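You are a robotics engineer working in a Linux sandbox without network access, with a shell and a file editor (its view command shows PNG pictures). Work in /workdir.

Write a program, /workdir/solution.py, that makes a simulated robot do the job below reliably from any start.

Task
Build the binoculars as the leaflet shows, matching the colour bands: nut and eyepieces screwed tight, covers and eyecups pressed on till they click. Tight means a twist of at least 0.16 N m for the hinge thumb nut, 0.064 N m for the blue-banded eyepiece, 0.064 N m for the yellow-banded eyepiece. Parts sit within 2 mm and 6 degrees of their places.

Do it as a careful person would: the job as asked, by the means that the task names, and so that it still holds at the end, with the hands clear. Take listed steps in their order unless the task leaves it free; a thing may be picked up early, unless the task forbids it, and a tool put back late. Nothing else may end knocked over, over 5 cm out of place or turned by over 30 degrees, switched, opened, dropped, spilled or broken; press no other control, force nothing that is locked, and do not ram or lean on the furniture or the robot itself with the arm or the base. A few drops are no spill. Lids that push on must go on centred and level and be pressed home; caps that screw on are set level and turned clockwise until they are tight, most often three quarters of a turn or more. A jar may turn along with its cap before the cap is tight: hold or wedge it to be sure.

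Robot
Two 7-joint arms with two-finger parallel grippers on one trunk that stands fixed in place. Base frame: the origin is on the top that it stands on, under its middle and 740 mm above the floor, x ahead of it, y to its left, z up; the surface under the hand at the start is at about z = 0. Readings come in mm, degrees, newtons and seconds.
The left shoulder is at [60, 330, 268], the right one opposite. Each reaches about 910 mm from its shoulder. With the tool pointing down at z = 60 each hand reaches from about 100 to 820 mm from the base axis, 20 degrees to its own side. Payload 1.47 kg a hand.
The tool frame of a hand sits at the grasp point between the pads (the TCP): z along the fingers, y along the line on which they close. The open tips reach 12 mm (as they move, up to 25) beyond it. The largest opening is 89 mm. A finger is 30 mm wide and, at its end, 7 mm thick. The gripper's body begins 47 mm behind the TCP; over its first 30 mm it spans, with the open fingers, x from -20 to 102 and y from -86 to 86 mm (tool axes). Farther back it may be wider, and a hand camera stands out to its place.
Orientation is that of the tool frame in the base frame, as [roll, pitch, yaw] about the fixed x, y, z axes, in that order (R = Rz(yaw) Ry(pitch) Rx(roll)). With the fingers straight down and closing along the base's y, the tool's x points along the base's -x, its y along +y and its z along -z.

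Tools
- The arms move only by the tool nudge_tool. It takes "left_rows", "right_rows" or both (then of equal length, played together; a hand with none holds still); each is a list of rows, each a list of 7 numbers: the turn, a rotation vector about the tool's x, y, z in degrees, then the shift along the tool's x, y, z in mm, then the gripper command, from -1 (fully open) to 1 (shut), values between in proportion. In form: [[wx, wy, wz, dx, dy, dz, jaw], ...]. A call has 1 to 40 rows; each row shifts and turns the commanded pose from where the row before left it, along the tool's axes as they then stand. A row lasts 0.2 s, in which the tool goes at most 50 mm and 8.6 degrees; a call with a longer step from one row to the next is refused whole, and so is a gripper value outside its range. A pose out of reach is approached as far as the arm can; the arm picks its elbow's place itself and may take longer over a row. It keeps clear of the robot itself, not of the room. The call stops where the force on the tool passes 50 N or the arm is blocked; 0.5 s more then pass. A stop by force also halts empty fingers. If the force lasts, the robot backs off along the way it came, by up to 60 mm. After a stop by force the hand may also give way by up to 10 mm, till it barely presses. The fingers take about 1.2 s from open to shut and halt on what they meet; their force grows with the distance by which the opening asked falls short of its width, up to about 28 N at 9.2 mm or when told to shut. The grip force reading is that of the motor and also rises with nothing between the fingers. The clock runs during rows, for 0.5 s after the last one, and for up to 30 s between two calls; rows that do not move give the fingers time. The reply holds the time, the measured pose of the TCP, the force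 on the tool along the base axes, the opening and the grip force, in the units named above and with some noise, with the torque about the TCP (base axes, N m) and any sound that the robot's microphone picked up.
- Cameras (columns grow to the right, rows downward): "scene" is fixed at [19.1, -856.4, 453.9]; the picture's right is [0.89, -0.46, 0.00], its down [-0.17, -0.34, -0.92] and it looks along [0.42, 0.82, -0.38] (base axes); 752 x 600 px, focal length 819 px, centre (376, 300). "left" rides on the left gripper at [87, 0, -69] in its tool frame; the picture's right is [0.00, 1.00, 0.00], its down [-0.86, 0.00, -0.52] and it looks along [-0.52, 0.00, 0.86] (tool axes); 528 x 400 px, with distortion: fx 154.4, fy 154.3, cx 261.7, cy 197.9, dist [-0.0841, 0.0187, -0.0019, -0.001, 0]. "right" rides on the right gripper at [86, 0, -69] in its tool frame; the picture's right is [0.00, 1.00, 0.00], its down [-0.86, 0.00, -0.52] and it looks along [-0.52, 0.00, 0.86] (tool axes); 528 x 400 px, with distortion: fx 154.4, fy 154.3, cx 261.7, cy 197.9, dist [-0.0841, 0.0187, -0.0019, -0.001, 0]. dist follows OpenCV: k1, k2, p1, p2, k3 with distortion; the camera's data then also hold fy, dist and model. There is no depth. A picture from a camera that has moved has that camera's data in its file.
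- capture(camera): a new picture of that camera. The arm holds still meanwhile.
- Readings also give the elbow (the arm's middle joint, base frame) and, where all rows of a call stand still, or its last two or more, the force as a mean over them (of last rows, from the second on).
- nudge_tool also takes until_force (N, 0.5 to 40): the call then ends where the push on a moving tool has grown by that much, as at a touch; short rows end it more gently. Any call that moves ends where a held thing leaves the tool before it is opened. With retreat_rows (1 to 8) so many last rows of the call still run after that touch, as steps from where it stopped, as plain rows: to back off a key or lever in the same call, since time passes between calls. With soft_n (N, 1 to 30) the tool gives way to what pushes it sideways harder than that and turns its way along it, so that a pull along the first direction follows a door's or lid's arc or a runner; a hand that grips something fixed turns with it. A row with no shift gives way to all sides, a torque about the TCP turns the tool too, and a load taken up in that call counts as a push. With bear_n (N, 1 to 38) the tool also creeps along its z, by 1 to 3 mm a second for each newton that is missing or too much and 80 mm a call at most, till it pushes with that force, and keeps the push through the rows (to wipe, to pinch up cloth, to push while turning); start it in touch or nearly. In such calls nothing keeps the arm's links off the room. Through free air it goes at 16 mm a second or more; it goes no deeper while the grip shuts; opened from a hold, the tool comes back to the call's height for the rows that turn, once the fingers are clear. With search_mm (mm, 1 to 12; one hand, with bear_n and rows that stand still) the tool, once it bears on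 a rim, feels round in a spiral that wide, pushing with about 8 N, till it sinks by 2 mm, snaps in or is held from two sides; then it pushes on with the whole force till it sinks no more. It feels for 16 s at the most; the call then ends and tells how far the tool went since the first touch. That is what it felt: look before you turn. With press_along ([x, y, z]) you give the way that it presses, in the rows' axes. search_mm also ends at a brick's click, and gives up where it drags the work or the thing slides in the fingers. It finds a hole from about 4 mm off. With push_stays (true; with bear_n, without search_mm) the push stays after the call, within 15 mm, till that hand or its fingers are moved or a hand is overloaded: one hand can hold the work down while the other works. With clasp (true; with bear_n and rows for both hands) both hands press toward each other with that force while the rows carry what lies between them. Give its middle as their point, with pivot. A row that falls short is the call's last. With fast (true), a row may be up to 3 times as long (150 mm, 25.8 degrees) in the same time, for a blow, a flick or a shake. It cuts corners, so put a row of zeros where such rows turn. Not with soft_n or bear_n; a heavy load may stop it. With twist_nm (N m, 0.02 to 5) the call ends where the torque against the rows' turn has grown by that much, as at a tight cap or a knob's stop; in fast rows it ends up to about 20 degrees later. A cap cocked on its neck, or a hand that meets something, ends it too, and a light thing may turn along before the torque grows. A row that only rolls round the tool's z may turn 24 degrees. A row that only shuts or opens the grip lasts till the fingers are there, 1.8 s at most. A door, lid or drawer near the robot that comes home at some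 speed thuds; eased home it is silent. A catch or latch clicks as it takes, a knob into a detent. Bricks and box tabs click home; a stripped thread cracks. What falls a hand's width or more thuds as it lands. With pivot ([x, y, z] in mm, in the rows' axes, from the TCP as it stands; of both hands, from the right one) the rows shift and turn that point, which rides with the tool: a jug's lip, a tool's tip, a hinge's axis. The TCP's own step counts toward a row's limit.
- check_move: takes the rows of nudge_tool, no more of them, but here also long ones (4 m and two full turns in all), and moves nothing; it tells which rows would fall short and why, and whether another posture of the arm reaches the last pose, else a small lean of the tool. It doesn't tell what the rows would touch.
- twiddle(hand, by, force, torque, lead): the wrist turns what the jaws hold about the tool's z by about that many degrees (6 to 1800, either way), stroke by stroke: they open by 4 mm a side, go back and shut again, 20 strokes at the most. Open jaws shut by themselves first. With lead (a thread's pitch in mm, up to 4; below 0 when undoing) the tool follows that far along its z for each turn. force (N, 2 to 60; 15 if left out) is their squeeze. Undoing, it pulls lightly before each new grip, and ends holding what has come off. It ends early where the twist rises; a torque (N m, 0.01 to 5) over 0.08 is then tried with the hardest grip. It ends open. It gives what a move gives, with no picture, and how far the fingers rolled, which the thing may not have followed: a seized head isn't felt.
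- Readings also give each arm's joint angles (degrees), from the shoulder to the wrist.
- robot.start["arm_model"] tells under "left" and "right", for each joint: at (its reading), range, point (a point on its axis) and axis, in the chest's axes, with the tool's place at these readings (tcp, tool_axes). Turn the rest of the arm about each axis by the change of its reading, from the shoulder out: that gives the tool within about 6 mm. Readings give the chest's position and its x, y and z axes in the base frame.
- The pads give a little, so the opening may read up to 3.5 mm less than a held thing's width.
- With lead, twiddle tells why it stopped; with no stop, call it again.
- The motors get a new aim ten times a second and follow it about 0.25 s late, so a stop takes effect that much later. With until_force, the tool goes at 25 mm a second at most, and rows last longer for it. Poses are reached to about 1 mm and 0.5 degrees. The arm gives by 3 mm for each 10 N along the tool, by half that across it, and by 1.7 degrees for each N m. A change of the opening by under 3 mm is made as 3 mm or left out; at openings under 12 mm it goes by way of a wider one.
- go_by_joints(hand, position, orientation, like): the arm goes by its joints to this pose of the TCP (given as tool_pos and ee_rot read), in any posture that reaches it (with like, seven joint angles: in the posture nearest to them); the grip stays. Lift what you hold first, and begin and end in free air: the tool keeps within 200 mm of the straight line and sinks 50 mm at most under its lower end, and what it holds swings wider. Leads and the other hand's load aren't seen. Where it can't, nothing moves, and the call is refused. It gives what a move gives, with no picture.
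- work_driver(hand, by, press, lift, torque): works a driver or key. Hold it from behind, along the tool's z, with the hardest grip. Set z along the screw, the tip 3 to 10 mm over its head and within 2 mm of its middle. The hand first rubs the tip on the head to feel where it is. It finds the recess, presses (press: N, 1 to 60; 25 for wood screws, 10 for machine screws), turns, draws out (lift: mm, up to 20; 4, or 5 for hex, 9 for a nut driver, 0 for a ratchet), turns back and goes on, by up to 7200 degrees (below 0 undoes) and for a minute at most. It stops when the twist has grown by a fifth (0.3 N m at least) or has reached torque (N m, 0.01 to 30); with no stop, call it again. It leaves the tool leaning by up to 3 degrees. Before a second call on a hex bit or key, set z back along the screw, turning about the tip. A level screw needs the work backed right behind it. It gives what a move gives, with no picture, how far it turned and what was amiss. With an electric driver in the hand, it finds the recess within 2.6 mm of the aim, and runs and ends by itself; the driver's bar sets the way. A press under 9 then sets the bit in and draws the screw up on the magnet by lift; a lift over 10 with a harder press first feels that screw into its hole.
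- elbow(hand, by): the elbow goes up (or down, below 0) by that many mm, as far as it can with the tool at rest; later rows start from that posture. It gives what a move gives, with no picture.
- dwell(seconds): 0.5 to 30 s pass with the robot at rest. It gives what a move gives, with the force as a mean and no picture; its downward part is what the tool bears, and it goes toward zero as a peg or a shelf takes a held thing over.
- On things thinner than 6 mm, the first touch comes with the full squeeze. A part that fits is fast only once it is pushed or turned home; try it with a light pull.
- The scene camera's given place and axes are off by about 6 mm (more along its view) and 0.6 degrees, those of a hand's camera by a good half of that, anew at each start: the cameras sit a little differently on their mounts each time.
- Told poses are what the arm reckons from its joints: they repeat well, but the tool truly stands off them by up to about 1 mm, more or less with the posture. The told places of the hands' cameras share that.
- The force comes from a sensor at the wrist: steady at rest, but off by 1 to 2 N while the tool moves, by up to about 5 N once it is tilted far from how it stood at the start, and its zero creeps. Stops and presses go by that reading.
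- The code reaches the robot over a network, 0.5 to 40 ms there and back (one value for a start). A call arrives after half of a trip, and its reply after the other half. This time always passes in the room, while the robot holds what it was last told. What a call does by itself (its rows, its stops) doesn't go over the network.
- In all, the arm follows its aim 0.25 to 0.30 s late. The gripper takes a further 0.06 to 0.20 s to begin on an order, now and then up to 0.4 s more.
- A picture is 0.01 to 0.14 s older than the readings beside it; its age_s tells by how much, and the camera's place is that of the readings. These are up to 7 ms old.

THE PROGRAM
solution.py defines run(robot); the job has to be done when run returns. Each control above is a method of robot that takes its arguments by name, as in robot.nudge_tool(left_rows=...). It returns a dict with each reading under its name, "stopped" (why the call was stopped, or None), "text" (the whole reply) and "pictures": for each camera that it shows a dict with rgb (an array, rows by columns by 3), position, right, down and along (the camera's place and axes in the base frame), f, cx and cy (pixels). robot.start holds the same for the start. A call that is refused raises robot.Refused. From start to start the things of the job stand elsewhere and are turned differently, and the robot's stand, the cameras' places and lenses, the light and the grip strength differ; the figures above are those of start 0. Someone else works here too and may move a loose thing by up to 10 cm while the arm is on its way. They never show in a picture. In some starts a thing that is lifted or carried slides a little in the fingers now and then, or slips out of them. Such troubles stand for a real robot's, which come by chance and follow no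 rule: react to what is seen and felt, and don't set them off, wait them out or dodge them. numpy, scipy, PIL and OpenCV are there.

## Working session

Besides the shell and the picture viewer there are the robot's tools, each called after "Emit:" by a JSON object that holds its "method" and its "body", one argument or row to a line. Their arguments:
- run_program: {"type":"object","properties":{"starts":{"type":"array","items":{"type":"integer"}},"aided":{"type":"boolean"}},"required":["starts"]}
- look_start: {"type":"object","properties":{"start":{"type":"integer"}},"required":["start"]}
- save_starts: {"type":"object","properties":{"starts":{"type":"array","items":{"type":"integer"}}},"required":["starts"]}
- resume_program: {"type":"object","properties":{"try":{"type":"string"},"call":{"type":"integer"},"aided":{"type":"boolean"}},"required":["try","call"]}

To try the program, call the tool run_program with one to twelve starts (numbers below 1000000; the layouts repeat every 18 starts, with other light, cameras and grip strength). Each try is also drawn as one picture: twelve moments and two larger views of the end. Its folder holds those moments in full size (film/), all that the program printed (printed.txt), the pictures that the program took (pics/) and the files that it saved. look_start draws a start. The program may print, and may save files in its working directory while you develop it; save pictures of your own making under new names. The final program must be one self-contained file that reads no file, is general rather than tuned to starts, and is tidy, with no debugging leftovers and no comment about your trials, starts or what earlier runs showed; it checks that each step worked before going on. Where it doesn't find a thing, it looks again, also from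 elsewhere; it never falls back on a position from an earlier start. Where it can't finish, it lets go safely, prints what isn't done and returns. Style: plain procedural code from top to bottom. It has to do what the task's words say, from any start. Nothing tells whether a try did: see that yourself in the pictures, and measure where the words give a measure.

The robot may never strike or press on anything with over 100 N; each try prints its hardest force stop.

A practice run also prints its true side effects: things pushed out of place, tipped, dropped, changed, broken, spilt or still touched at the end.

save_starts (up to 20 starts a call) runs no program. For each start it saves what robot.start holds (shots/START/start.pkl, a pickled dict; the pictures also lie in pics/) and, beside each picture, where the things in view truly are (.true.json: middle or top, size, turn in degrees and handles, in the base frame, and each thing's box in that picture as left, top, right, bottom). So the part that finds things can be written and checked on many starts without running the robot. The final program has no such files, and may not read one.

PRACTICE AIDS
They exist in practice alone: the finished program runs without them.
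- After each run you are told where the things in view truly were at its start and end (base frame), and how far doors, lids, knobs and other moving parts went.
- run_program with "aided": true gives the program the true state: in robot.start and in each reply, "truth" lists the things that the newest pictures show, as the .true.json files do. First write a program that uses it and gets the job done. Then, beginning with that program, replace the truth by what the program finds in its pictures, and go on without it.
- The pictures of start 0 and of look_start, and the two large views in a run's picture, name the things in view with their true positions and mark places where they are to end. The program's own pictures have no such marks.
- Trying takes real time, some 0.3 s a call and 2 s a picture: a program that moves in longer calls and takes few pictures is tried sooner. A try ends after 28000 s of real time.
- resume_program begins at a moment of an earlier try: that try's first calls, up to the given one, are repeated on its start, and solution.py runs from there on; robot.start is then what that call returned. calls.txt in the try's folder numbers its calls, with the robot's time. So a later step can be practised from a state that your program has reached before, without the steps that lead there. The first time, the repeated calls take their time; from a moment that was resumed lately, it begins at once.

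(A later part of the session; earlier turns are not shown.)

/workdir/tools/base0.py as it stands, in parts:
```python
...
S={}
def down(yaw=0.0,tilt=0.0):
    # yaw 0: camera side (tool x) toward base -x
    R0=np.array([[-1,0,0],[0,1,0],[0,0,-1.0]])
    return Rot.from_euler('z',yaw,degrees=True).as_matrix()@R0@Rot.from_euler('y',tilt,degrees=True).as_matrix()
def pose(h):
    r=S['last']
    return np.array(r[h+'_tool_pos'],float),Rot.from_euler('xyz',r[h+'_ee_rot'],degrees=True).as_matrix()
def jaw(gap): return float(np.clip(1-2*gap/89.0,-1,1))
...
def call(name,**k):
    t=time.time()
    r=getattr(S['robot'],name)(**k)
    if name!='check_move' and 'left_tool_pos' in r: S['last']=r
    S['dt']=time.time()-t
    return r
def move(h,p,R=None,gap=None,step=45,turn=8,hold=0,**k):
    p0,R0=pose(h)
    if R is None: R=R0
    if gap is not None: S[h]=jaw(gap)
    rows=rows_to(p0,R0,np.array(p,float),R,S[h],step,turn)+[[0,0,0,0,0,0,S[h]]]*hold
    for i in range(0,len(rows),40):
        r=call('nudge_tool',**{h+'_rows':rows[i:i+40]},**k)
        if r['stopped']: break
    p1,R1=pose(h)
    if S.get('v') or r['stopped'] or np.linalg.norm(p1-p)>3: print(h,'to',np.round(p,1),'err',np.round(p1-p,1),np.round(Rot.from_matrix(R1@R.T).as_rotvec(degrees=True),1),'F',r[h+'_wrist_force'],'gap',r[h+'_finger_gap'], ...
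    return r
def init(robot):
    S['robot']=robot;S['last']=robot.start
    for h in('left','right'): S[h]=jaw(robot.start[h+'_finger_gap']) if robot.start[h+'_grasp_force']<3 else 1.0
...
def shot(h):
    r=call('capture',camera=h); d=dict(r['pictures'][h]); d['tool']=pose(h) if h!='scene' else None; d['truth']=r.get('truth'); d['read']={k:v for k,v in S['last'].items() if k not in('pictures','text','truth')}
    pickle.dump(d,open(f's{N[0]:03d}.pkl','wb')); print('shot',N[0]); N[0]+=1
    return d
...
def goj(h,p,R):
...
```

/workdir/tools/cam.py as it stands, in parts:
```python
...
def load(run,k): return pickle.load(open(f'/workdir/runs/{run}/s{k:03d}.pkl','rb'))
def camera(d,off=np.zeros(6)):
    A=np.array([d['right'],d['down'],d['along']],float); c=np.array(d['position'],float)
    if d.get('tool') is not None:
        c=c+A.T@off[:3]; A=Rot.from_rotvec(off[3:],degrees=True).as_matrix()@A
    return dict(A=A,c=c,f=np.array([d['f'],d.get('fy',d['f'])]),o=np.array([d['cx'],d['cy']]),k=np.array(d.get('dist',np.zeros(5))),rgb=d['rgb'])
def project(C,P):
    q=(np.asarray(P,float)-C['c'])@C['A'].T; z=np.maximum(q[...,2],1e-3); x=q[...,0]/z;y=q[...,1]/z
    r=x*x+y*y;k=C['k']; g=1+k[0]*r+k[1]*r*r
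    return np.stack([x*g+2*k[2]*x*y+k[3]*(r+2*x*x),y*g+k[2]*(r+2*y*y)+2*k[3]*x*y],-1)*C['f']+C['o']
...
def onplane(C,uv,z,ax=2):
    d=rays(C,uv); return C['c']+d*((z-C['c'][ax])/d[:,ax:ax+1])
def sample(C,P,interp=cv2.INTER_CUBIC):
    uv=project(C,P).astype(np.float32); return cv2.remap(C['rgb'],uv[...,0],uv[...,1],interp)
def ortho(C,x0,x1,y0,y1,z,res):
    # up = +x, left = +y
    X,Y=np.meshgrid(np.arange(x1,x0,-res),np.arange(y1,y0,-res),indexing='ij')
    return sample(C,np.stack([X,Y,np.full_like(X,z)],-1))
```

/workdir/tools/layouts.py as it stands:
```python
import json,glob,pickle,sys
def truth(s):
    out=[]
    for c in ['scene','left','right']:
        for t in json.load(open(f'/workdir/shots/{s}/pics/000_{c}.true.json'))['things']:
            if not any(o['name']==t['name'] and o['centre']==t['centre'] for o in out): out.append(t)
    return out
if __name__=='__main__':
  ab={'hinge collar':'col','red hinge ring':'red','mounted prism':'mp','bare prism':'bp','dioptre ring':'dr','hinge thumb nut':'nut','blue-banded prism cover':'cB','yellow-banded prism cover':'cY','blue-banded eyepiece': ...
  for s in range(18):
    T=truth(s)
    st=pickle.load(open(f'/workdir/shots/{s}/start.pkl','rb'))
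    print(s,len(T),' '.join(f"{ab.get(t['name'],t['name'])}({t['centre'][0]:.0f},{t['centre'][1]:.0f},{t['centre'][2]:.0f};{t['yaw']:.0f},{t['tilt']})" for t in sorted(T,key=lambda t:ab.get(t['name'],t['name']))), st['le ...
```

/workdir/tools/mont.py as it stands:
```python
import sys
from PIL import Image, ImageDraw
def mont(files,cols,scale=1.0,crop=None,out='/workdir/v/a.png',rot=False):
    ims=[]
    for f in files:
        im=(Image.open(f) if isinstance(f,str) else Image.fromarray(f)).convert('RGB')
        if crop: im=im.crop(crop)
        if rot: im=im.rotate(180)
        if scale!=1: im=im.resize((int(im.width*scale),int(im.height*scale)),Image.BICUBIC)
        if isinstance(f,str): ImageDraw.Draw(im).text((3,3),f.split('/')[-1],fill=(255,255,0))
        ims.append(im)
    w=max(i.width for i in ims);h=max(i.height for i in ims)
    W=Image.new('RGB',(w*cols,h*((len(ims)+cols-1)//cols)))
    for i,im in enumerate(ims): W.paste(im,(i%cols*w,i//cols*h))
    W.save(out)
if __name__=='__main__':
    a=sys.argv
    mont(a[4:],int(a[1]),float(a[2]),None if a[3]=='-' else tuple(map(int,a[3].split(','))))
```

```bash
cd /workdir; python3 - <<'E'
import sys; sys.path.insert(0,'tools')
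from cam import *
for k in (0,1,2,3,5,10,11,12,13,15):
    d=load('005_start1',k); print(k,d['position'],d['along'],d['f'],d['cx'],d['cy'],d['dist'],d['tool'][0],d['age_s'])
E
head -8 runs/005_start1/printed.txt | cut -c1-200
```

```text
0 [3.171e+02 2.000e-01 2.089e+02] [ 0.5152  0.0043 -0.8571] 154.4 261.7 197.9 [-0.0841  0.0187 -0.0019 -0.001   0.    ] [402.6   0.  140.3] 0.1
1 [277.1  30.7 189.6] [ 5.153e-01 -5.000e-04 -8.571e-01] 154.4 261.7 197.9 [-0.0841  0.0187 -0.0019 -0.001   0.    ] [362.5  30.  121. ] 0.112
2 [317.  -29.9 179.1] [ 0.5161  0.0038 -0.8566] 154.4 261.7 197.9 [-0.0841  0.0187 -0.0019 -0.001   0.    ] [402.9 -30.  110.7] 0.107
3 [317.2   1.3 209.8] [-0.0042  0.5166 -0.8563] 154.4 261.7 197.9 [-0.0841  0.0187 -0.0019 -0.001   0.    ] [315.9  87.4 141.4] 0.12
5 [3.160e+02 2.000e-01 2.097e+02] [-0.5155  0.0022 -0.8569] 154.4 261.7 197.9 [-0.0841  0.0187 -0.0019 -0.001   0.    ] [2.287e+02 2.000e-01 1.410e+02] 0.119
10 [ 3.168e+02 -1.000e-01  2.110e+02] [ 0.5168 -0.0026 -0.8561] 154.4 261.7 197.9 [-0.0841  0.0187 -0.0019 -0.001   0.    ] [4.036e+02 1.000e-01 1.412e+02] 0.115
11 [275.8 -30.  191.2] [ 0.5176 -0.0025 -0.8556] 154.4 261.7 197.9 [-0.0841  0.0187 -0.0019 -0.001   0.    ] [362.7 -30.1 121.2] 0.094
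12 [316.8  30.2 181.2] [ 0.5165 -0.0024 -0.8563] 154.4 261.7 197.9 [-0.0841  0.0187 -0.0019 -0.001   0.    ] [403.4  30.3 111.1] 0.115
13 [ 3.164e+02 -3.000e-01  2.107e+02] [-0.0033 -0.5186 -0.855 ] 154.4 261.7 197.9 [-0.0841  0.0187 -0.0019 -0.001   0.    ] [315.8 -86.8 140.9] 0.094
15 [3.153e+02 1.000e-01 2.111e+02] [-0.5161 -0.001  -0.8565] 154.4 261.7 197.9 [-0.0841  0.0187 -0.0019 -0.001   0.    ] [228.8   0.4 140.9] 0.117
right to [ 250 -520  280] err [-0.2  0.8  0.5] [-0.   0.  -0.1] F [-0.1, -0.1, 0.2] gap 88.7 0.2 None t 3.4 []
goj [403.   0. 141.] [  35.    7.    9.  123.   -1.   49. -135.] [40.1, 7.5, 3.9, 123.1, -0.9, 49.7, -135.4] [-0.4  0.  -0.7] None 5.1 1.2
shot 0
goj [363.  30. 121.] [  27.    1.   18.  135.   -0.   44. -135.] [40.0, 0.8, 4.6, 135.2, 0.3, 44.0, -135.6] [-0.5  0.   0. ] None 6.2 0.7
shot 1
goj [403. -30. 111.] [  40.   14.    7.  120.   -2.   46. -132.] [41.0, 14.1, 5.7, 119.9, -2.2, 46.3, -132.0] [-0.1  0.  -0.3] None 7.3 0.7
shot 2
goj [316.  87. 141.] [ 49. -15.  -5. 148.  -2.  47. -45.] [47.0, -15.3, -3.6, 148.1, -0.9, 47.3, -46.0] [-0.1  0.4  0.4] None 9.8 1.5
```

```bash
cd /workdir; python3 - <<'E'
import sys; sys.path.insert(0,'tools')
from cam import *; from mont import mont
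a=load('005_start1',0)['rgb'];b=load('005_start1',10)['rgb']
c=np.dstack([a[...,1],b[...,1],b[...,1]])
ims=[]
for s in range(12):
    st=pickle.load(open(f'shots/{s}/start.pkl','rb'))
    o=[]
    for h in('left','right'):
        g=cv2.GaussianBlur(st['pictures'][h]['rgb'].astype(np.float32).mean(2),(0,0),.7); row=g[262]
        d=np.gradient(row); l=190+d[190:230].argmax(); r=295+d[295:340].argmin(); o.append((l,r,r-l))
    print(s,np.array(o).ravel())
mont([a,b,c],2,1.45)
E
```

```text
0 [200 317 117 212 317 105]
1 [204 319 115 198 320 122]
2 [203 324 121 198 320 122]
3 [204 318 114 204 322 118]
4 [205 323 118 229 322  93]
5 [201 321 120 200 320 120]
6 [199 313 114 203 320 117]
7 [204 316 112 201 323 122]
8 [205 323 118 200 316 116]
9 [215 325 110 202 319 117]
10 [205 318 113 204 323 119]
11 [196 314 118 204 321 117]
```

View /workdir/v/a.png

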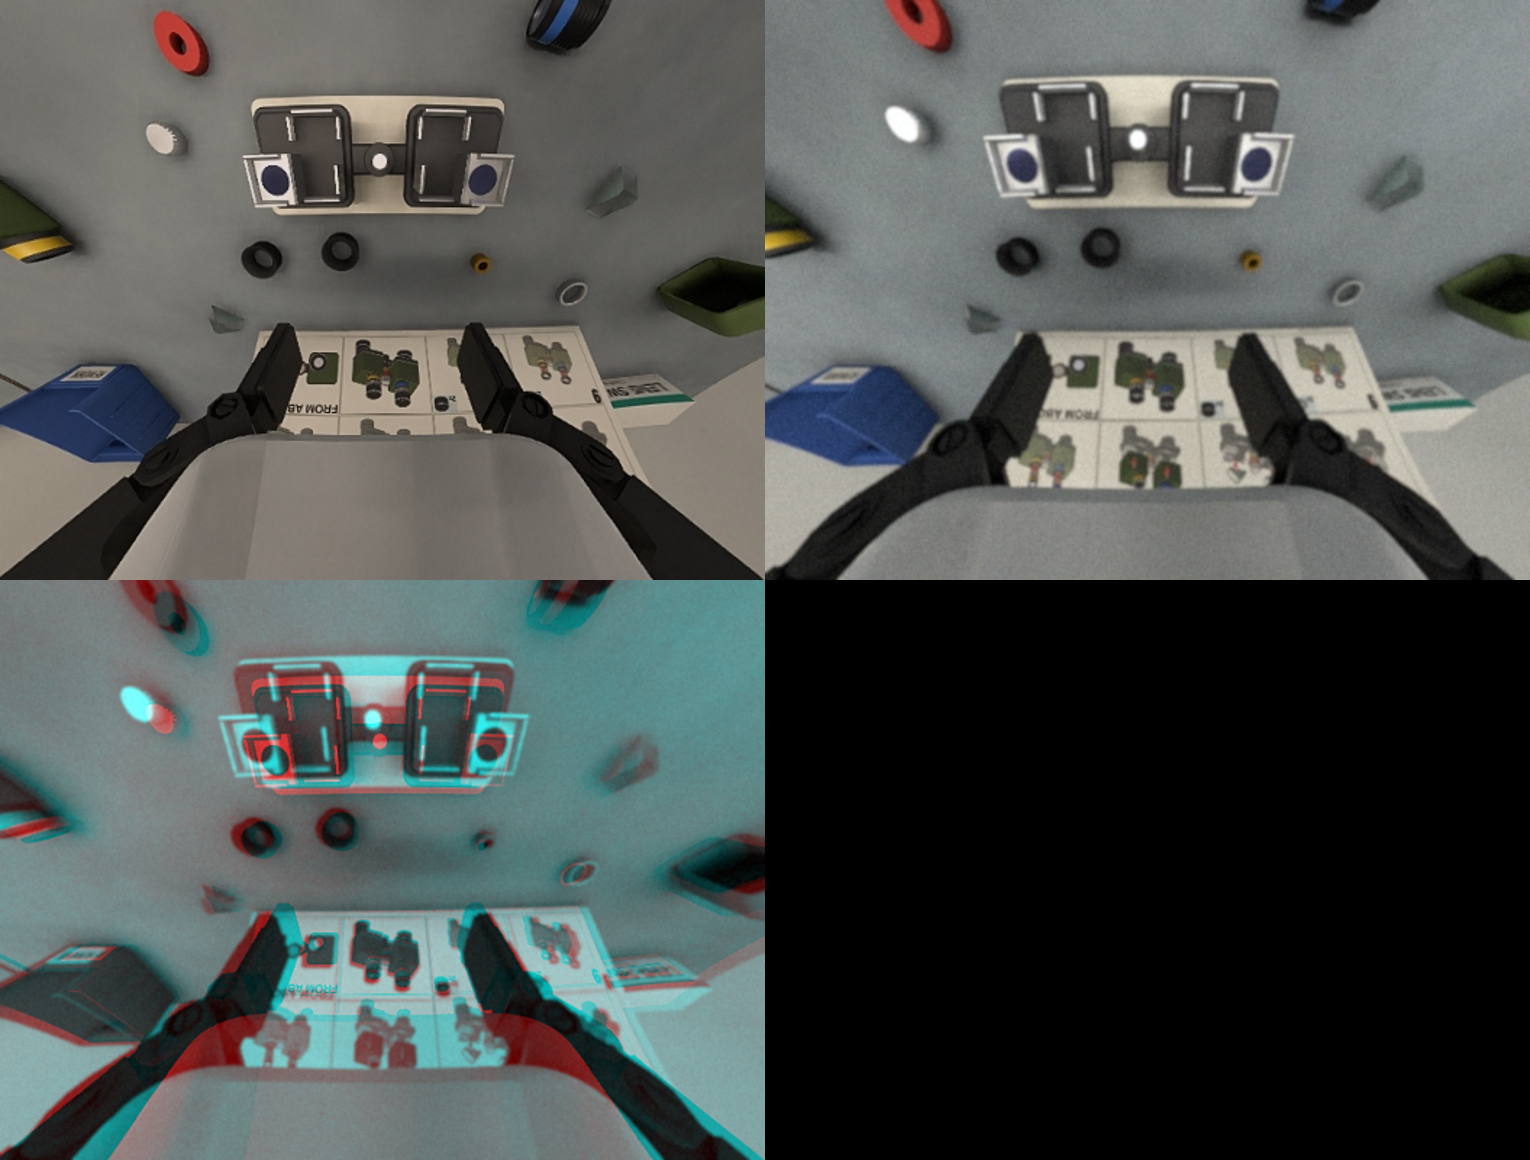

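```bash
cd /workdir; cat > tools/cal1.py <<'E'
import sys; sys.path.insert(0,'/workdir/tools')
from cam import *; from mont import mont
from scipy.optimize import least_squares
from scipy.ndimage import gaussian_filter1d as G
np.set_printoptions(precision=2,suppress=True,linewidth=160)
def contour(C,c3,r0,r1,sign):
    im=C['rgb'].astype(np.float32); g=im[...,0]+im[...,1]; out=[]
    for a in np.linspace(0,2*np.pi,32,endpoint=False):
        r=np.arange(r0,r1,.05); Q=c3+np.c_[r*np.cos(a),r*np.sin(a),0*r]; p=project(C,Q).astype(np.float32)
        s=cv2.remap(g,p[None,:,0],p[None,:,1],cv2.INTER_CUBIC)[0]
        dd=G(s,6,order=1)*sign; out.append(p[dd.argmax()])
    return np.array(out)
def blob(C,P,b,w0):
    uv=project(C,P); u,v=np.round(uv).astype(int); w=b[max(v-w0,0):v+w0+1,max(u-w0,0):u+w0+1]
    m=w>(w.max()+np.median(w))/2; n,l=cv2.connectedComponents(m.astype(np.uint8)); j=np.unravel_index(w.argmax(),w.shape); yy,xx=np.nonzero(l==l[j])
    return onplane(C,np.array([xx.mean()+max(u-w0,0),yy.mean()+max(v-w0,0)]),P[2])[0]
sets=[('005_start1',range(0,10),(316,0)),('005_start1',range(10,20),(316,0)),('004_start0',[0,1,2,3,4,5,6,7,15,16,17],(316,-50))]
D=[[load(run,k) for k in ks] for run,ks,B in sets]
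x=np.r_[0.8,-7,-6,0,0,0, 2,6,9,0,0,0, np.zeros(6), 316,0,0, 316,0,0, 316,-50,0, 10,57,82,7.5,0,3.5]
def feat(x,s,j):
    b=x[18+3*s:21+3*s]; g=x[27:]; R=Rot.from_euler('z',b[2],degrees=True)
    return R.apply([[g[0],g[1],g[2]],[g[0],-g[1],g[2]],[0,0,105]][j])+[b[0],b[1],0],[g[3],g[3],g[5]][j]
for it in range(3):
    obs=[]
    for s in range(3):
      for i,d in enumerate(D[s]):
        C=camera(d,x[6*s:6*s+6]); im=C['rgb'].astype(np.float32)
        for j in range(3):
            P,_=feat(x,s,j); dv=P-C['c']; uv=project(C,P)
            if np.hypot(*dv[:2])>abs(dv[2])*(0.7 if j<2 else 0.12) or uv[1]<25: continue
            if j<2: obs.append((s,i,j,contour(C,blob(C,P,cv2.GaussianBlur(im[...,2]/(im[...,0]+im[...,1]+20),(0,0),1.5),18),5,9.5,1)))
            else:
                c=blob(C,P,cv2.GaussianBlur(im[...,1],(0,0),1.5),10)
                if sample(C,c[None,None])[0,0,1]>180: obs.append((s,i,j,contour(C,c,2,6,-1)))
    def f(x):
        o=[]
        for s,i,j,uv in obs:
            P0,r=feat(x,s,j); P=onplane(camera(D[s][i],x[6*s:6*s+6]),uv,P0[2]); o.append(np.hypot(*(P[:,:2]-P0[:2]).T)-r)
        return np.r_[np.concatenate(o),(x[:18].reshape(3,6)*[.05,.05,.05,.5,.5,.5]).ravel(),x[31]]
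    r=least_squares(f,x,loss='soft_l1',f_scale=.3); x=r.x
    print(x[:18].reshape(3,6),x[18:27],x[27:],np.median(abs(r.fun)),len(obs))
for s,i,j,uv in obs:
    P0,r=feat(x,s,j); P=onplane(camera(D[s][i],x[6*s:6*s+6]),uv,P0[2]); print(s,i,j,np.round(P[:,:2].mean(0)-P0[:2],1),end=' | ')
pickle.dump(x,open('/workdir/v/cal.pkl','wb'))
E
python3 tools/cal1.py
```

```text
[[ 0.49  0.67 -6.43  0.31  0.31 -0.23]
 [ 2.14 -0.9   9.14  0.02  0.27 -0.52]
 [ 1.72 -2.06  2.67  0.16 -0.31 -0.22]] [317.04   0.75  -0.32 315.16  -0.76  -0.48 317.09 -49.85  -0.06] [ 8.85 57.49 81.62  7.72  0.    3.32] 0.22160073947138947 47
[[ 0.54  0.05 -4.13  0.09  0.26 -0.12]
 [ 2.02 -2.67 10.55  0.35  0.22 -0.49]
 [ 1.63 -4.19  6.6   0.2  -0.31 -0.74]] [317.13   0.76  -0.18 315.11  -0.84  -0.43 317.49 -49.79  -0.33] [ 8.76 57.2  80.1   7.7   0.    3.1 ] 0.21858901969498046 43
[[ 0.49 -1.44 -1.58  0.08  0.25 -0.12]
 [ 1.94 -4.34 12.92  0.44  0.18 -0.47]
 [ 1.64 -5.8   9.32  0.21 -0.35 -0.7 ]] [317.15   0.77  -0.18 315.13  -0.85  -0.4  317.53 -49.78  -0.29] [ 8.72 57.16 77.28  7.69  0.    3.01] 0.22249804209983726 43
0 0 0 [ 0.1 -0.2] | 0 0 1 [ 0.  -0.2] | 0 0 2 [-0.1  0.2] | 0 1 0 [-0.  0.] | 0 2 1 [-0.4  0.1] | 0 3 0 [ 0.9 -0.2] | 0 3 2 [-0.   0.1] | 0 4 0 [-0.2 -0.2] | 0 5 0 [ 0.2 -0.1] | 0 5 1 [0.1 0.1] | 0 5 2 [-0.  -0.3] | 0 6 0 [0.4 0.4] | 0 7 1 [0.4 0.2] | 0 8 1 [-0.6 -0.6] | 0 9 0 [ 0.  -0.3] | 1 0 0 [-0.2 -0.1] | 1 0 1 [-0.2 -0.3] | 1 0 2 [0.1 0.2] | 1 1 1 [0.5 1.2] | 1 2 0 [-0.4  0.2] | 1 3 1 [0.1 0.2] | 1 3 2 [-0.1 -0. ] | 1 4 1 [-0.2  0.3] | 1 5 0 [ 0.2 -0.1] | 1 5 1 [0.5 0.1] | 1 5 2 [-0.1 -0. ] | 1 6 1 [-0.4  0.2] | 1 7 0 [0.6 0.3] | 1 8 0 [-0.1 -0.4] | 1 9 1 [ 0.1 -0.1] | 2 0 0 [-0.  -0.3] | 2 0 1 [-0.4  1.5] | 2 0 2 [-0.2  0.5] | 2 1 0 [ 0.1 -0.7] | 2 1 1 [  9.  -15.2] | 2 1 2 [-0.   0.4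] | 2 2 0 [-4.9  0.4] | 2 3 2 [ 0.1 -1.4] | 2 4 1 [-4.2  0.4] | 2 5 1 [0.5 1. ] | 2 5 2 [-0.1 -0.1] | 2 6 1 [0.1 0.3] | 2 7 1 [-0.6 -1.1] | 
```

```bash
cd /workdir; cat >> tools/cam.py <<'E'
def gridded(im,x1,y1,res,step=10):
    im=im.copy(); h,w=im.shape[:2]
    for v in np.arange(np.floor(y1/step)*step,y1-w*res,-step):
        u=int(round((y1-v)/res)); cv2.line(im,(u,0),(u,8),(255,255,0),1); cv2.putText(im,f'{v:.0f}',(u-8,20),0,.4,(255,255,0),1)
        for t in np.arange(np.floor(x1/step)*step,x1-h*res,-step): cv2.circle(im,(u,int(round((x1-t)/res))),1,(255,0,0),-1)
    for v in np.arange(np.floor(x1/step)*step,x1-h*res,-step):
        u=int(round((x1-v)/res)); cv2.line(im,(0,u),(8,u),(255,255,0),1); cv2.putText(im,f'{v:.0f}',(10,u+4),0,.4,(255,255,0),1)
    return im
E
python3 - <<'E'
import sys; sys.path.insert(0,'tools')
from cam import *; from mont import mont
off=np.array([0.49,0.67,-6.43,0.1,0.26,-0.12]); B=np.array([317.1,0.76,0])
ims=[]
for k,z in [(0,60),(0,85),(4,60),(4,85),(1,60),(6,85)]:
    C=camera(load('005_start1',k),off); C['c']=C['c']-B
    ims.append(gridded(ortho(C,-40,36,-20,85,z,.14),36,85,.14))
mont(ims,2)
E
```

```text
(no output)
```

View /workdir/v/a.png

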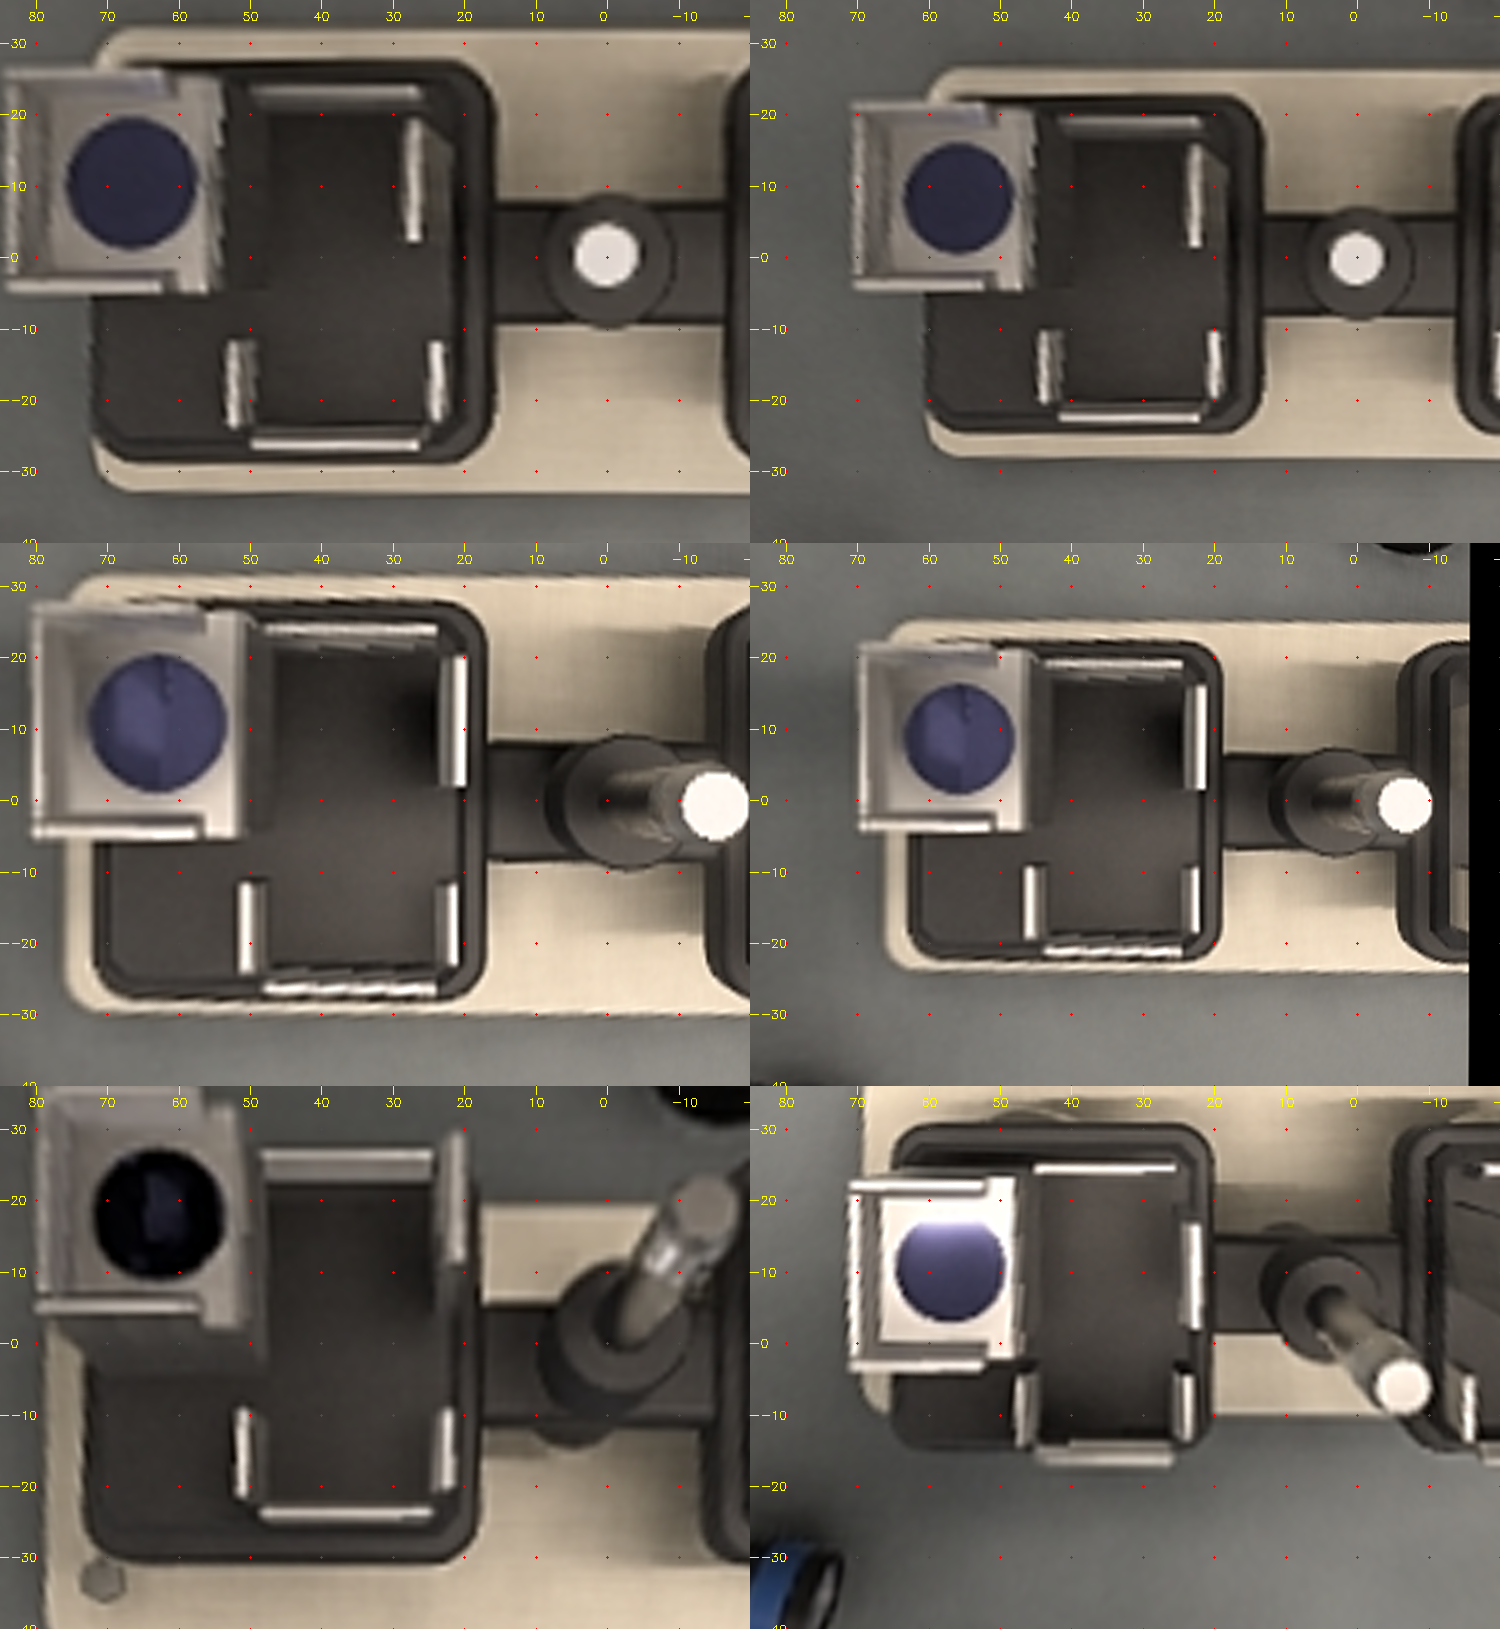

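```bash
cd /workdir; cat >> tools/base0.py <<'E'
def tip(g): return 12+np.sqrt(55**2-(g/2-9)**2)-42.04
def rep(tag,h,r=None):
    r=r or S['last']; extra={k:v for k,v in r.items() if not k.startswith(('left_','right_','chest','left joints','right joints')) and k not in('text','pictures','truth','clock','stopped')}
    print(tag,r[h+'_tool_pos'],r[h+'_ee_rot'],'F',r[h+'_wrist_force'],'M',r[h+'_moment'],'gap',r[h+'_finger_gap'],r[h+'_grasp_force'],r['stopped'],r['clock'],extra or '')
def grip(h,gap):
    S[h]=jaw(gap); return call('nudge_tool',**{h+'_rows':[[0,0,0,0,0,0,S[h]]]})
def settle(h,p,R,tol=.35):
    for i in range(4):
        if np.linalg.norm((pose(h)[0]-p)[:2])<tol: break
        move(h,p,R)
def pick(h,xy,yaw,w,tipz=1.5,extra=16):
    R=down(yaw); z=tipz+tip(w); goj(h,[xy[0],xy[1],170],R); grip(h,w+extra)
    move(h,[xy[0],xy[1],z+25],R); settle(h,np.array([xy[0],xy[1],z+25]),R); move(h,[xy[0],xy[1],z],R,step=8); grip(h,0); rep('gripped',h); shot(h)
    move(h,[xy[0],xy[1],170],R)
def tr(*names):
    r=call('capture',camera='scene')
    for t in r.get('truth') or []:
        if any(n in t['name'] for n in names): print('   T',t['name'],t['centre'],t['yaw'],t['tilt'],t['foot_top_z'])
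E
cat > e1.py <<'E'
def run(robot):
    init(robot)
    B={'left':np.array([317.1,0.8]),'right':np.array([315.1,-0.85])}; SG={'left':1,'right':-1}
    goj('right',[250,-520,280],down(-60))
    for h,xy,w,name in [('left',(411,106),18,'collar'),('right',(243,-137),28,'red'),('right',(297,-174),24,'nut')]:
        if name=='red': goj('left',[250,520,280],down(60))
        pick(h,np.array(xy)+B[h]-[316,0],SG[h]*90,w)
        R=down(SG[h]*90); z0=tip(w)+1.5
        p=np.r_[B[h],105+z0+5]; goj(h,p+[0,0,25],R); move(h,p,R); settle(h,p,R); rep('above',h); shot(h)
        move(h,p-[0,0,50],R,step=2,until_force=4); rep('down',h)
        call('dwell',seconds=.5); rep('dwell',h)
        tr(name)
        if name=='nut':
            r=call('twiddle',hand=h,by=1080,force=15,torque=0.2,lead=1.5); rep('tw',h); print(r['text'][-300:])
        else:
            grip(h,w+8); rep('open',h)
        tr(name)
        move(h,p+[0,0,40],R)
E
cat tools/base0.py tools/ik.py e1.py > solution.py
```

```text
(no output)
```

Emit:
{"method": "run_program", "body": {
  "starts": [1],
  "aided": true
}}

```text
start 1: the program ran to its end; ended at 141 s after 70 calls; force stops 0; side effects: bn nut is still touched; picture: runs/006_start1/film.png
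truly, at the start (base frame, mm): hinge collar middle [411.0, 106.0, 7.0], turned -173.0 degrees; red hinge ring middle [243.0, -137.0, 5.0], turned -106.0 degrees; mounted prism middle [230.0, 337.0, 10.0], turned 45.0 degrees; bare prism middle [339.0, 224.0, 10.0], turned 158.0 degrees; dioptre ring middle [451.0, 231.0, 5.0], turned 139.0 degrees; mounted prism middle [169.0, 34.0, 10.0], turned -142.0 degrees; bare prism middle [488.0, -193.0, 10.0], turned -122.0 degrees; dioptre ring middle [182.0, -310.0, 5.0], turned 130.0 degrees; hinge thumb nut middle [297.0, -174.0, 7.0], turned 153.0 degrees; blue-banded prism cover middle [449.0, 393.0, 29.0], turned 72.0 degrees; blue-banded eyepiece middle [232.0, 123.0, 12.0], turned 79.0 degrees; rubber eyecup middle [405.0, -119.0, 9.0], turned -32.0 degrees; yellow-banded prism cover middle [365.0, -356.0, 29.0], turned 43.0 degrees; yellow-banded eyepiece middle [174.0, -132.0, 12.0], turned -62.0 degrees; rubber eyecup middle [397.0, -37.0, 9.0], turned 160.0 degrees; binocular body middle [316.0, 0.0, 57.0], turned -90.0 degrees
truly, at the end (base frame, mm): hinge collar middle [317.0, 0.0, 98.0], turned -176.0 degrees; red hinge ring middle [317.0, 0.0, 110.0], turned -108.0 degrees; mounted prism middle [230.0, 337.0, 10.0], turned 45.0 degrees; bare prism middle [339.0, 224.0, 10.0], turned 158.0 degrees; dioptre ring middle [451.0, 231.0, 5.0], turned 139.0 degrees; mounted prism middle [169.0, 34.0, 10.0], turned -142.0 degrees; bare prism middle [488.0, -193.0, 10.0], turned -122.0 degrees; dioptre ring middle [182.0, -310.0, 5.0], turned 130.0 degrees; hinge thumb nut middle [316.0, 0.0, 126.0], turned 86.0 degrees; blue-banded prism cover middle [449.0, 393.0, 29.0], turned 72.0 degrees; blue-banded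 eyepiece middle [232.0, 123.0, 12.0], turned 79.0 degrees; rubber eyecup middle [405.0, -119.0, 9.0], turned -32.0 degrees; yellow-banded prism cover middle [365.0, -356.0, 29.0], turned 43.0 degrees; yellow-banded eyepiece middle [174.0, -132.0, 12.0], turned -62.0 degrees; rubber eyecup middle [397.0, -37.0, 9.0], turned 160.0 degrees; binocular body middle [316.0, 0.0, 76.0], turned -91.0 degrees
0.3] F [0.0, -0.3, 0.6] M [0.03, 0.01, 0.01] gap 27.9 28.3 stopped in row 14 (right hand): the force on the tool changed by as much as was asked; the commanded pose now lies on the row's line, as far along as the tool got 54.3 {'stopped in row 14 (right hand)': "the force on the tool changed by as much as was asked; the commanded pose now lies on the row's line, as far along as the tool got"}
dwell [315.0, 0.1, 112.6] [179.8, 0.2, 90.3] F [0.0, -0.2, -0.2] M [0.03, 0.0, 0.01] gap 27.9 28.3 None 55.3 
   T red hinge ring [316.0, 0.0, 91.0] -106.0 0 [86.0, 96.0]
open [315.0, 0.1, 112.5] [179.8, 0.2, 90.3] F [0.1, -0.1, 0.1] M [0.02, 0.01, 0.01] gap 35.9 0.1 None 56.3 
   T red hinge ring [316.0, 0.0, 91.0] -106.0 0 [86.0, 96.0]
gripped [295.4, -174.9, 27.1] [179.7, 0.1, 89.9] F [-0.3, -0.3, -0.1] M [0.04, -0.03, 0.01] gap 23.6 28.1 None 64.6 
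shot 4
above [314.5, 0.1, 136.7] [179.8, -0.1, 90.2] F [0.1, -0.1, -0.3] M [0.03, 0.03, -0.01] gap 23.6 27.8 None 72.9 
shot 5
right to [315.1  -0.8  86.4] err [-0.3  0.8 43.8] [ 0.1 -0.2  0.2] F [-0.5, 0.6, 0.0] gap 23.6 27.9 stopped in row 5 (right hand): the force on the tool changed by as much as was asked; the commanded pose now lies on the row's line, as far along as the tool got t 74.5 []
down [314.8, -0.1, 130.2] [179.8, -0.1, 90.2] F [-0.5, 0.6, 0.0] M [-0.05, -0.02, 0.01] gap 23.6 27.9 stopped in row 5 (right hand): the force on the tool changed by as much as was asked; the commanded pose now lies on the row's line, as far along as the tool got 74.5 {'stopped in row 5 (right hand)': "the force on the tool changed by as much as was asked; the commanded pose now lies on the row's line, as far along as the tool got"}
dwell [314.9, -0.1, 130.2] [179.8, -0.1, 90.2] F [-0.4, 0.5, 0.1] M [-0.04, 0.0, 0.0] gap 23.6 27.6 None 75.5 
   T hinge thumb nut [316.0, 0.0, 110.0] 154.0 0 [103.0, 118.0]
tw [314.5, -0.0, 125.8] [179.6, -0.7, -90.3] F [0.4, 0.0, 0.0] M [0.01, 0.05, 0.01] gap 35.5 0.1 None 137.8 {'fingers rolled': 1080.0, 'strokes': 7}
t: [0.01, 0.05, 0.01]
right_finger_gap: 35.5
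right_grasp_force: 0.1
right_joint angles: [25.5, -1.1, 26.9, 136.1, 0.6, 45.6, 142.3]
right_elbow: [86.9, -291.0, 562.0]
chest position: [-0.1, -0.0, 267.9]
chest axes: [[1.0, 0.0, 0.0], [0.0, 1.0, 0.0], [0.0, 0.0, 1.0]]
fingers rolled: 1080.0
strokes: 7
   T hinge thumb nut [315.0, 1.0, 107.0] 155.0 0 [100.0, 114.0]
right to [315.1  -0.8 176.4] err [ -0.2   1.  -28.9] [  0.4   0.4 100.4] F [0.3, 0.1, -3.3] gap 23.6 28.0 None t 140.9 []
```

```bash
cd /workdir; sed -i "s/and k not in('text','pictures','truth','clock','stopped')}/and k not in('text','pictures','truth','clock','stopped') and not k.startswith('stopped')}/; s/r\[h+'_grasp_force'\],r\['stopped'\],r\['clock'\],extra/r[h+'_grasp_force'],(r['stopped'] or '')[:70],r['clock'],extra/; s/if S.get('v') or r\['stopped'\] or np.linalg.norm(p1-p)>3:/if S.get('v') or (not k and (r['stopped'] or np.linalg.norm(p1-p)>3)):/" tools/base0.py; head -16 runs/006_start1/printed.txt | cut -c1-170; python3 - <<'E'
import sys; sys.path.insert(0,'tools')
from cam import *; from mont import mont
mont([load('006_start1',k)['rgb'] for k in range(6)],3,2.6,(165,170,365,330))
E
```

```text
gripped [412.4, 107.4, 25.3] [179.8, 0.2, -90.0] F [0.0, 0.0, 0.7] M [-0.03, -0.04, 0.0] gap 17.7 27.8 None 13.7 
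shot 0
above [317.4, 0.7, 136.5] [-179.9, 0.1, -90.0] F [0.0, -0.2, -0.4] M [0.03, 0.01, 0.0] gap 17.7 27.9 None 20.9 
shot 1
left to [317.1   0.8  86.5] err [-0.1 -0.3 10.7] [ 0.1 -0.1 -0. ] F [0.1, 0.0, 0.5] gap 17.7 28.3 stopped in row 24 (left hand): the force on the tool changed by as much 
down [317.0, 0.5, 97.2] [-179.9, 0.1, -90.0] F [0.1, 0.0, 0.5] M [0.0, 0.02, 0.0] gap 17.7 28.3 stopped in row 24 (left hand): the force on the tool changed by as much as
dwell [317.0, 0.5, 97.2] [-179.9, 0.1, -90.0] F [-0.1, 0.1, 0.2] M [-0.02, -0.02, 0.0] gap 17.7 27.4 None 27.2 
   T hinge collar [317.0, 0.0, 79.0] -171.0 0 [72.0, 86.0]
open [317.0, 0.4, 97.2] [-179.9, 0.1, -90.0] F [0.3, 0.1, 0.1] M [-0.02, 0.04, 0.0] gap 25.6 0.0 None 28.4 
   T hinge collar [317.0, 0.0, 79.0] -171.0 0 [72.0, 86.0]
gripped [242.8, -137.6, 26.9] [179.7, 0.2, 90.0] F [0.1, 0.0, 0.2] M [0.01, 0.01, 0.0] gap 27.9 28.0 None 44.0 
shot 2
above [314.8, -0.2, 135.5] [-179.8, -0.1, 89.8] F [-0.1, 0.0, -0.1] M [0.01, -0.02, 0.0] gap 27.9 28.0 None 50.9 
shot 3
right to [315.1  -0.8  86.2] err [-0.2  0.8 26.4] [-0.2 -0.2  0.3] F [0.0, -0.3, 0.6] gap 27.9 28.3 stopped in row 14 (right hand): the force on the tool changed by as mu
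down [314.9, 0.0, 112.6] [179.8, 0.2, 90.3] F [0.0, -0.3, 0.6] M [0.03, 0.01, 0.01] gap 27.9 28.3 stopped in row 14 (right hand): the force on the tool changed by as much
```

View /workdir/v/a.png

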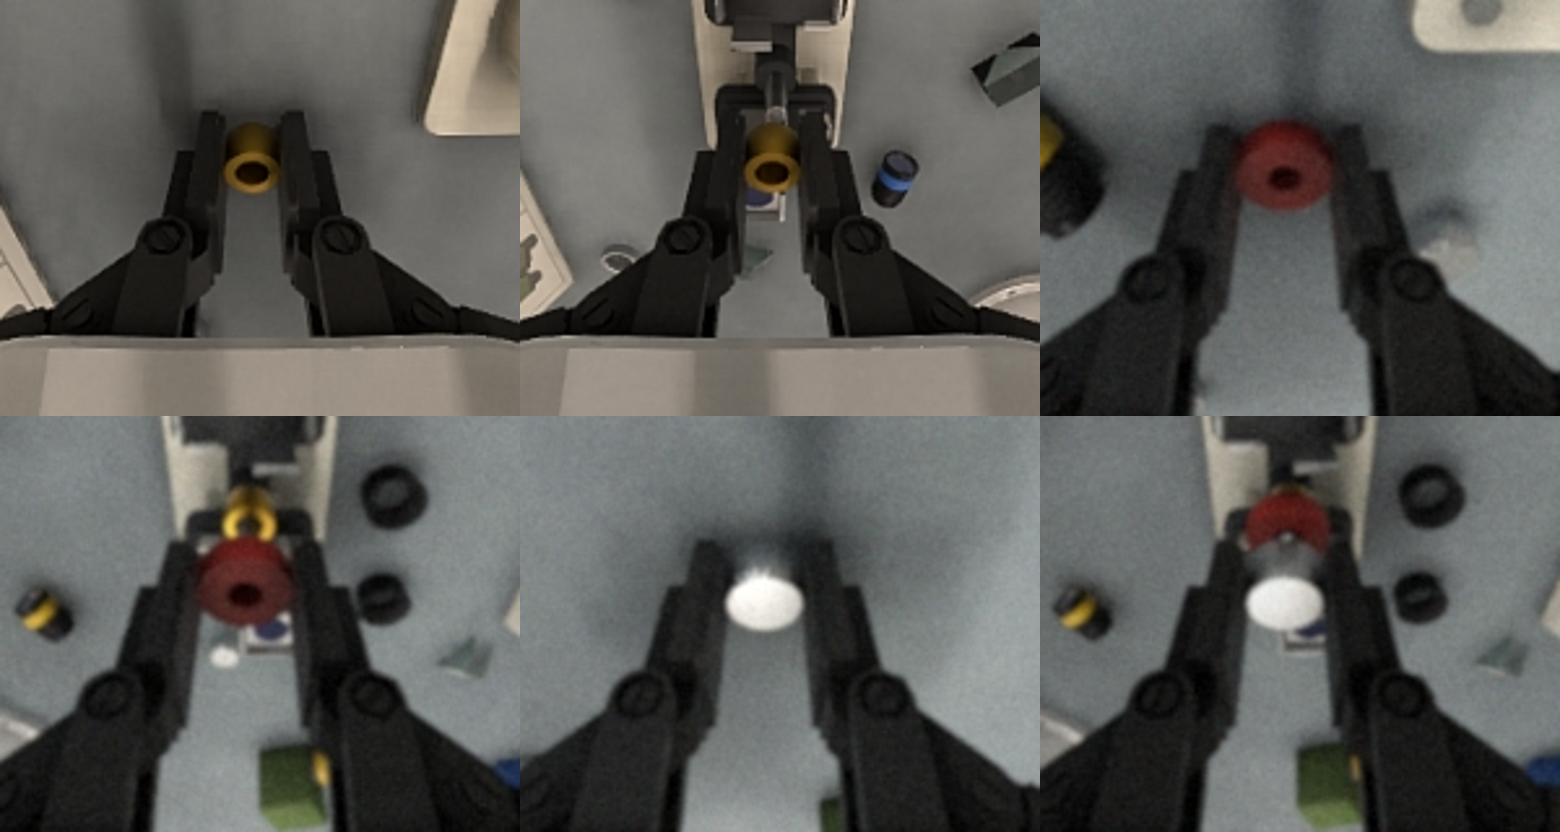

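```bash
cd /workdir; ls -l --time-style=full-iso runs/006_start1/{solution.py,s000.pkl,s005.pkl,printed.txt,film.png} solution.py | cut -c24-
tail -22 runs/006_start1/calls.txt | tr '\n' ';'
```

```text
t 1208768 1970-01-01 00:00:00.000000000 +0000 runs/006_start1/film.png
t    4331 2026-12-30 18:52:10.481156860 +0000 runs/006_start1/printed.txt
t  637630 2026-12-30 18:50:09.781617024 +0000 runs/006_start1/s000.pkl
t  637526 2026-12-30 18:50:59.190505794 +0000 runs/006_start1/s005.pkl
t    7280 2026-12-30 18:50:00.137481366 +0000 runs/006_start1/solution.py
t    7280 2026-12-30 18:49:50.973150976 +0000 solution.py
49 57.3 s nudge_tool;50 58.6 s go_by_joints;51 59.9 s nudge_tool;52 61.1 s nudge_tool;53 61.9 s nudge_tool;54 63.2 s nudge_tool;55 64.6 s nudge_tool;56 64.6 s capture;57 66.2 s nudge_tool;58 68.3 s go_by_joints;59 69.8 s nudge_tool;60 70.6 s nudge_tool;61 71.3 s nudge_tool;62 72.1 s nudge_tool;63 72.9 s nudge_tool;64 72.9 s capture;65 74.5 s nudge_tool;66 75.5 s dwell;67 75.6 s capture;68 137.8 s twiddle;69 137.9 s capture;70 140.9 s nudge_tool;
```

```bash
cd /workdir; cat > e1.py <<'E'
def run(robot):
    init(robot)
    B={'left':np.array([317.1,0.8]),'right':np.array([315.1,-0.85])}; SG={'left':1,'right':-1}
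    h='right'
    for i in range(3):
        r=call('twiddle',hand=h,by=1440,force=15,torque=0.2,lead=1.25); rep('tw',h); tr('nut','body')
        if r['fingers rolled']<1400: break
    print(r['text'][-400:])
    S[h]=jaw(r[h+'_finger_gap'])
    p,R=pose(h); move(h,p+[0,0,50],R); goj('right',[250,-520,280],down(-60))
    h='left'
    # mounted prism, lengthwise
    pick(h,np.array([230,337])+B[h]-[316,0]+[0,0],45+90,42,tipz=10)
E
cat tools/base0.py tools/ik.py e1.py > solution.py
```

```text
(no output)
```

Emit:
{"method": "resume_program", "body": {
  "try": "runs/006_start1",
  "call": 68,
  "aided": true
}}

```text
start 1: the program ran to its end; ended at 217 s after 12 calls; force stops 0; side effects: bn shoe l is still touched; picture: runs/007_start1/film.png
truly, at the start (base frame, mm): hinge collar middle [411.0, 106.0, 7.0], turned -173.0 degrees; red hinge ring middle [243.0, -137.0, 5.0], turned -106.0 degrees; mounted prism middle [230.0, 337.0, 10.0], turned 45.0 degrees; bare prism middle [339.0, 224.0, 10.0], turned 158.0 degrees; dioptre ring middle [451.0, 231.0, 5.0], turned 139.0 degrees; mounted prism middle [169.0, 34.0, 10.0], turned -142.0 degrees; bare prism middle [488.0, -193.0, 10.0], turned -122.0 degrees; dioptre ring middle [182.0, -310.0, 5.0], turned 130.0 degrees; hinge thumb nut middle [297.0, -174.0, 7.0], turned 153.0 degrees; blue-banded prism cover middle [449.0, 393.0, 29.0], turned 72.0 degrees; blue-banded eyepiece middle [232.0, 123.0, 12.0], turned 79.0 degrees; rubber eyecup middle [405.0, -119.0, 9.0], turned -32.0 degrees; yellow-banded prism cover middle [365.0, -356.0, 29.0], turned 43.0 degrees; yellow-banded eyepiece middle [174.0, -132.0, 12.0], turned -62.0 degrees; rubber eyecup middle [397.0, -37.0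, 9.0], turned 160.0 degrees; binocular body middle [316.0, 0.0, 57.0], turned -90.0 degrees
truly, at the end (base frame, mm): red hinge ring middle [315.0, 0.0, 91.0], turned -107.0 degrees; mounted prism middle [230.0, 339.0, 139.0], turned 45.0 degrees; bare prism middle [339.0, 224.0, 10.0], turned 158.0 degrees; bare prism middle [488.0, -193.0, 10.0], turned -122.0 degrees; dioptre ring middle [182.0, -310.0, 5.0], turned 130.0 degrees; hinge thumb nut middle [315.0, 0.0, 104.0], turned -33.0 degrees; blue-banded prism cover middle [449.0, 393.0, 29.0], turned 72.0 degrees; yellow-banded prism cover middle [365.0, -356.0, 29.0], turned 43.0 degrees; binocular body middle [315.0, 0.0, 57.0], turned -90.0 degrees
tw [314.1, 0.1, 121.9] [179.5, -0.1, -100.7] F [0.0, 0.3, -0.2] M [-0.04, -0.01, 0.0] gap 35.5 0.0  197.8 {'fingers rolled': 910.0, 'strokes': 6}
   T hinge thumb nut [315.0, 0.0, 104.0] -33.0 0 [97.0, 111.0]
   T binocular body [315.0, 0.0, 57.0] -90.0 0 [8.0, 105.0]
 -0.1, -100.7]
right_wrist_force: [0.0, 0.3, -0.2]
right_mean force: [0.09, 0.21, -0.09]
right_moment: [-0.04, -0.01, 0.0]
right_finger_gap: 35.5
right_grasp_force: 0.0
right_joint angles: [25.0, -0.9, 27.3, 136.8, 1.2, 44.3, 152.1]
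right_elbow: [88.3, -290.9, 562.1]
chest position: [-0.1, -0.0, 267.9]
chest axes: [[1.0, 0.0, 0.0], [0.0, 1.0, 0.0], [0.0, 0.0, 1.0]]
fingers rolled: 910.0
strokes: 6
left to [231.1 337.8  33.6] err [ 1.5 -0.4  7.1] [ 0.1  0.3 -0.4] F [0.1, -0.1, 0.3] gap 57.6 0.0 None t 213.6 []
gripped [232.5, 337.3, 40.8] [179.9, 0.3, -45.4] F [-0.1, 0.1, 0.7] M [-0.03, -0.04, 0.02] gap 42.0 27.1  215.5 
shot 0
```

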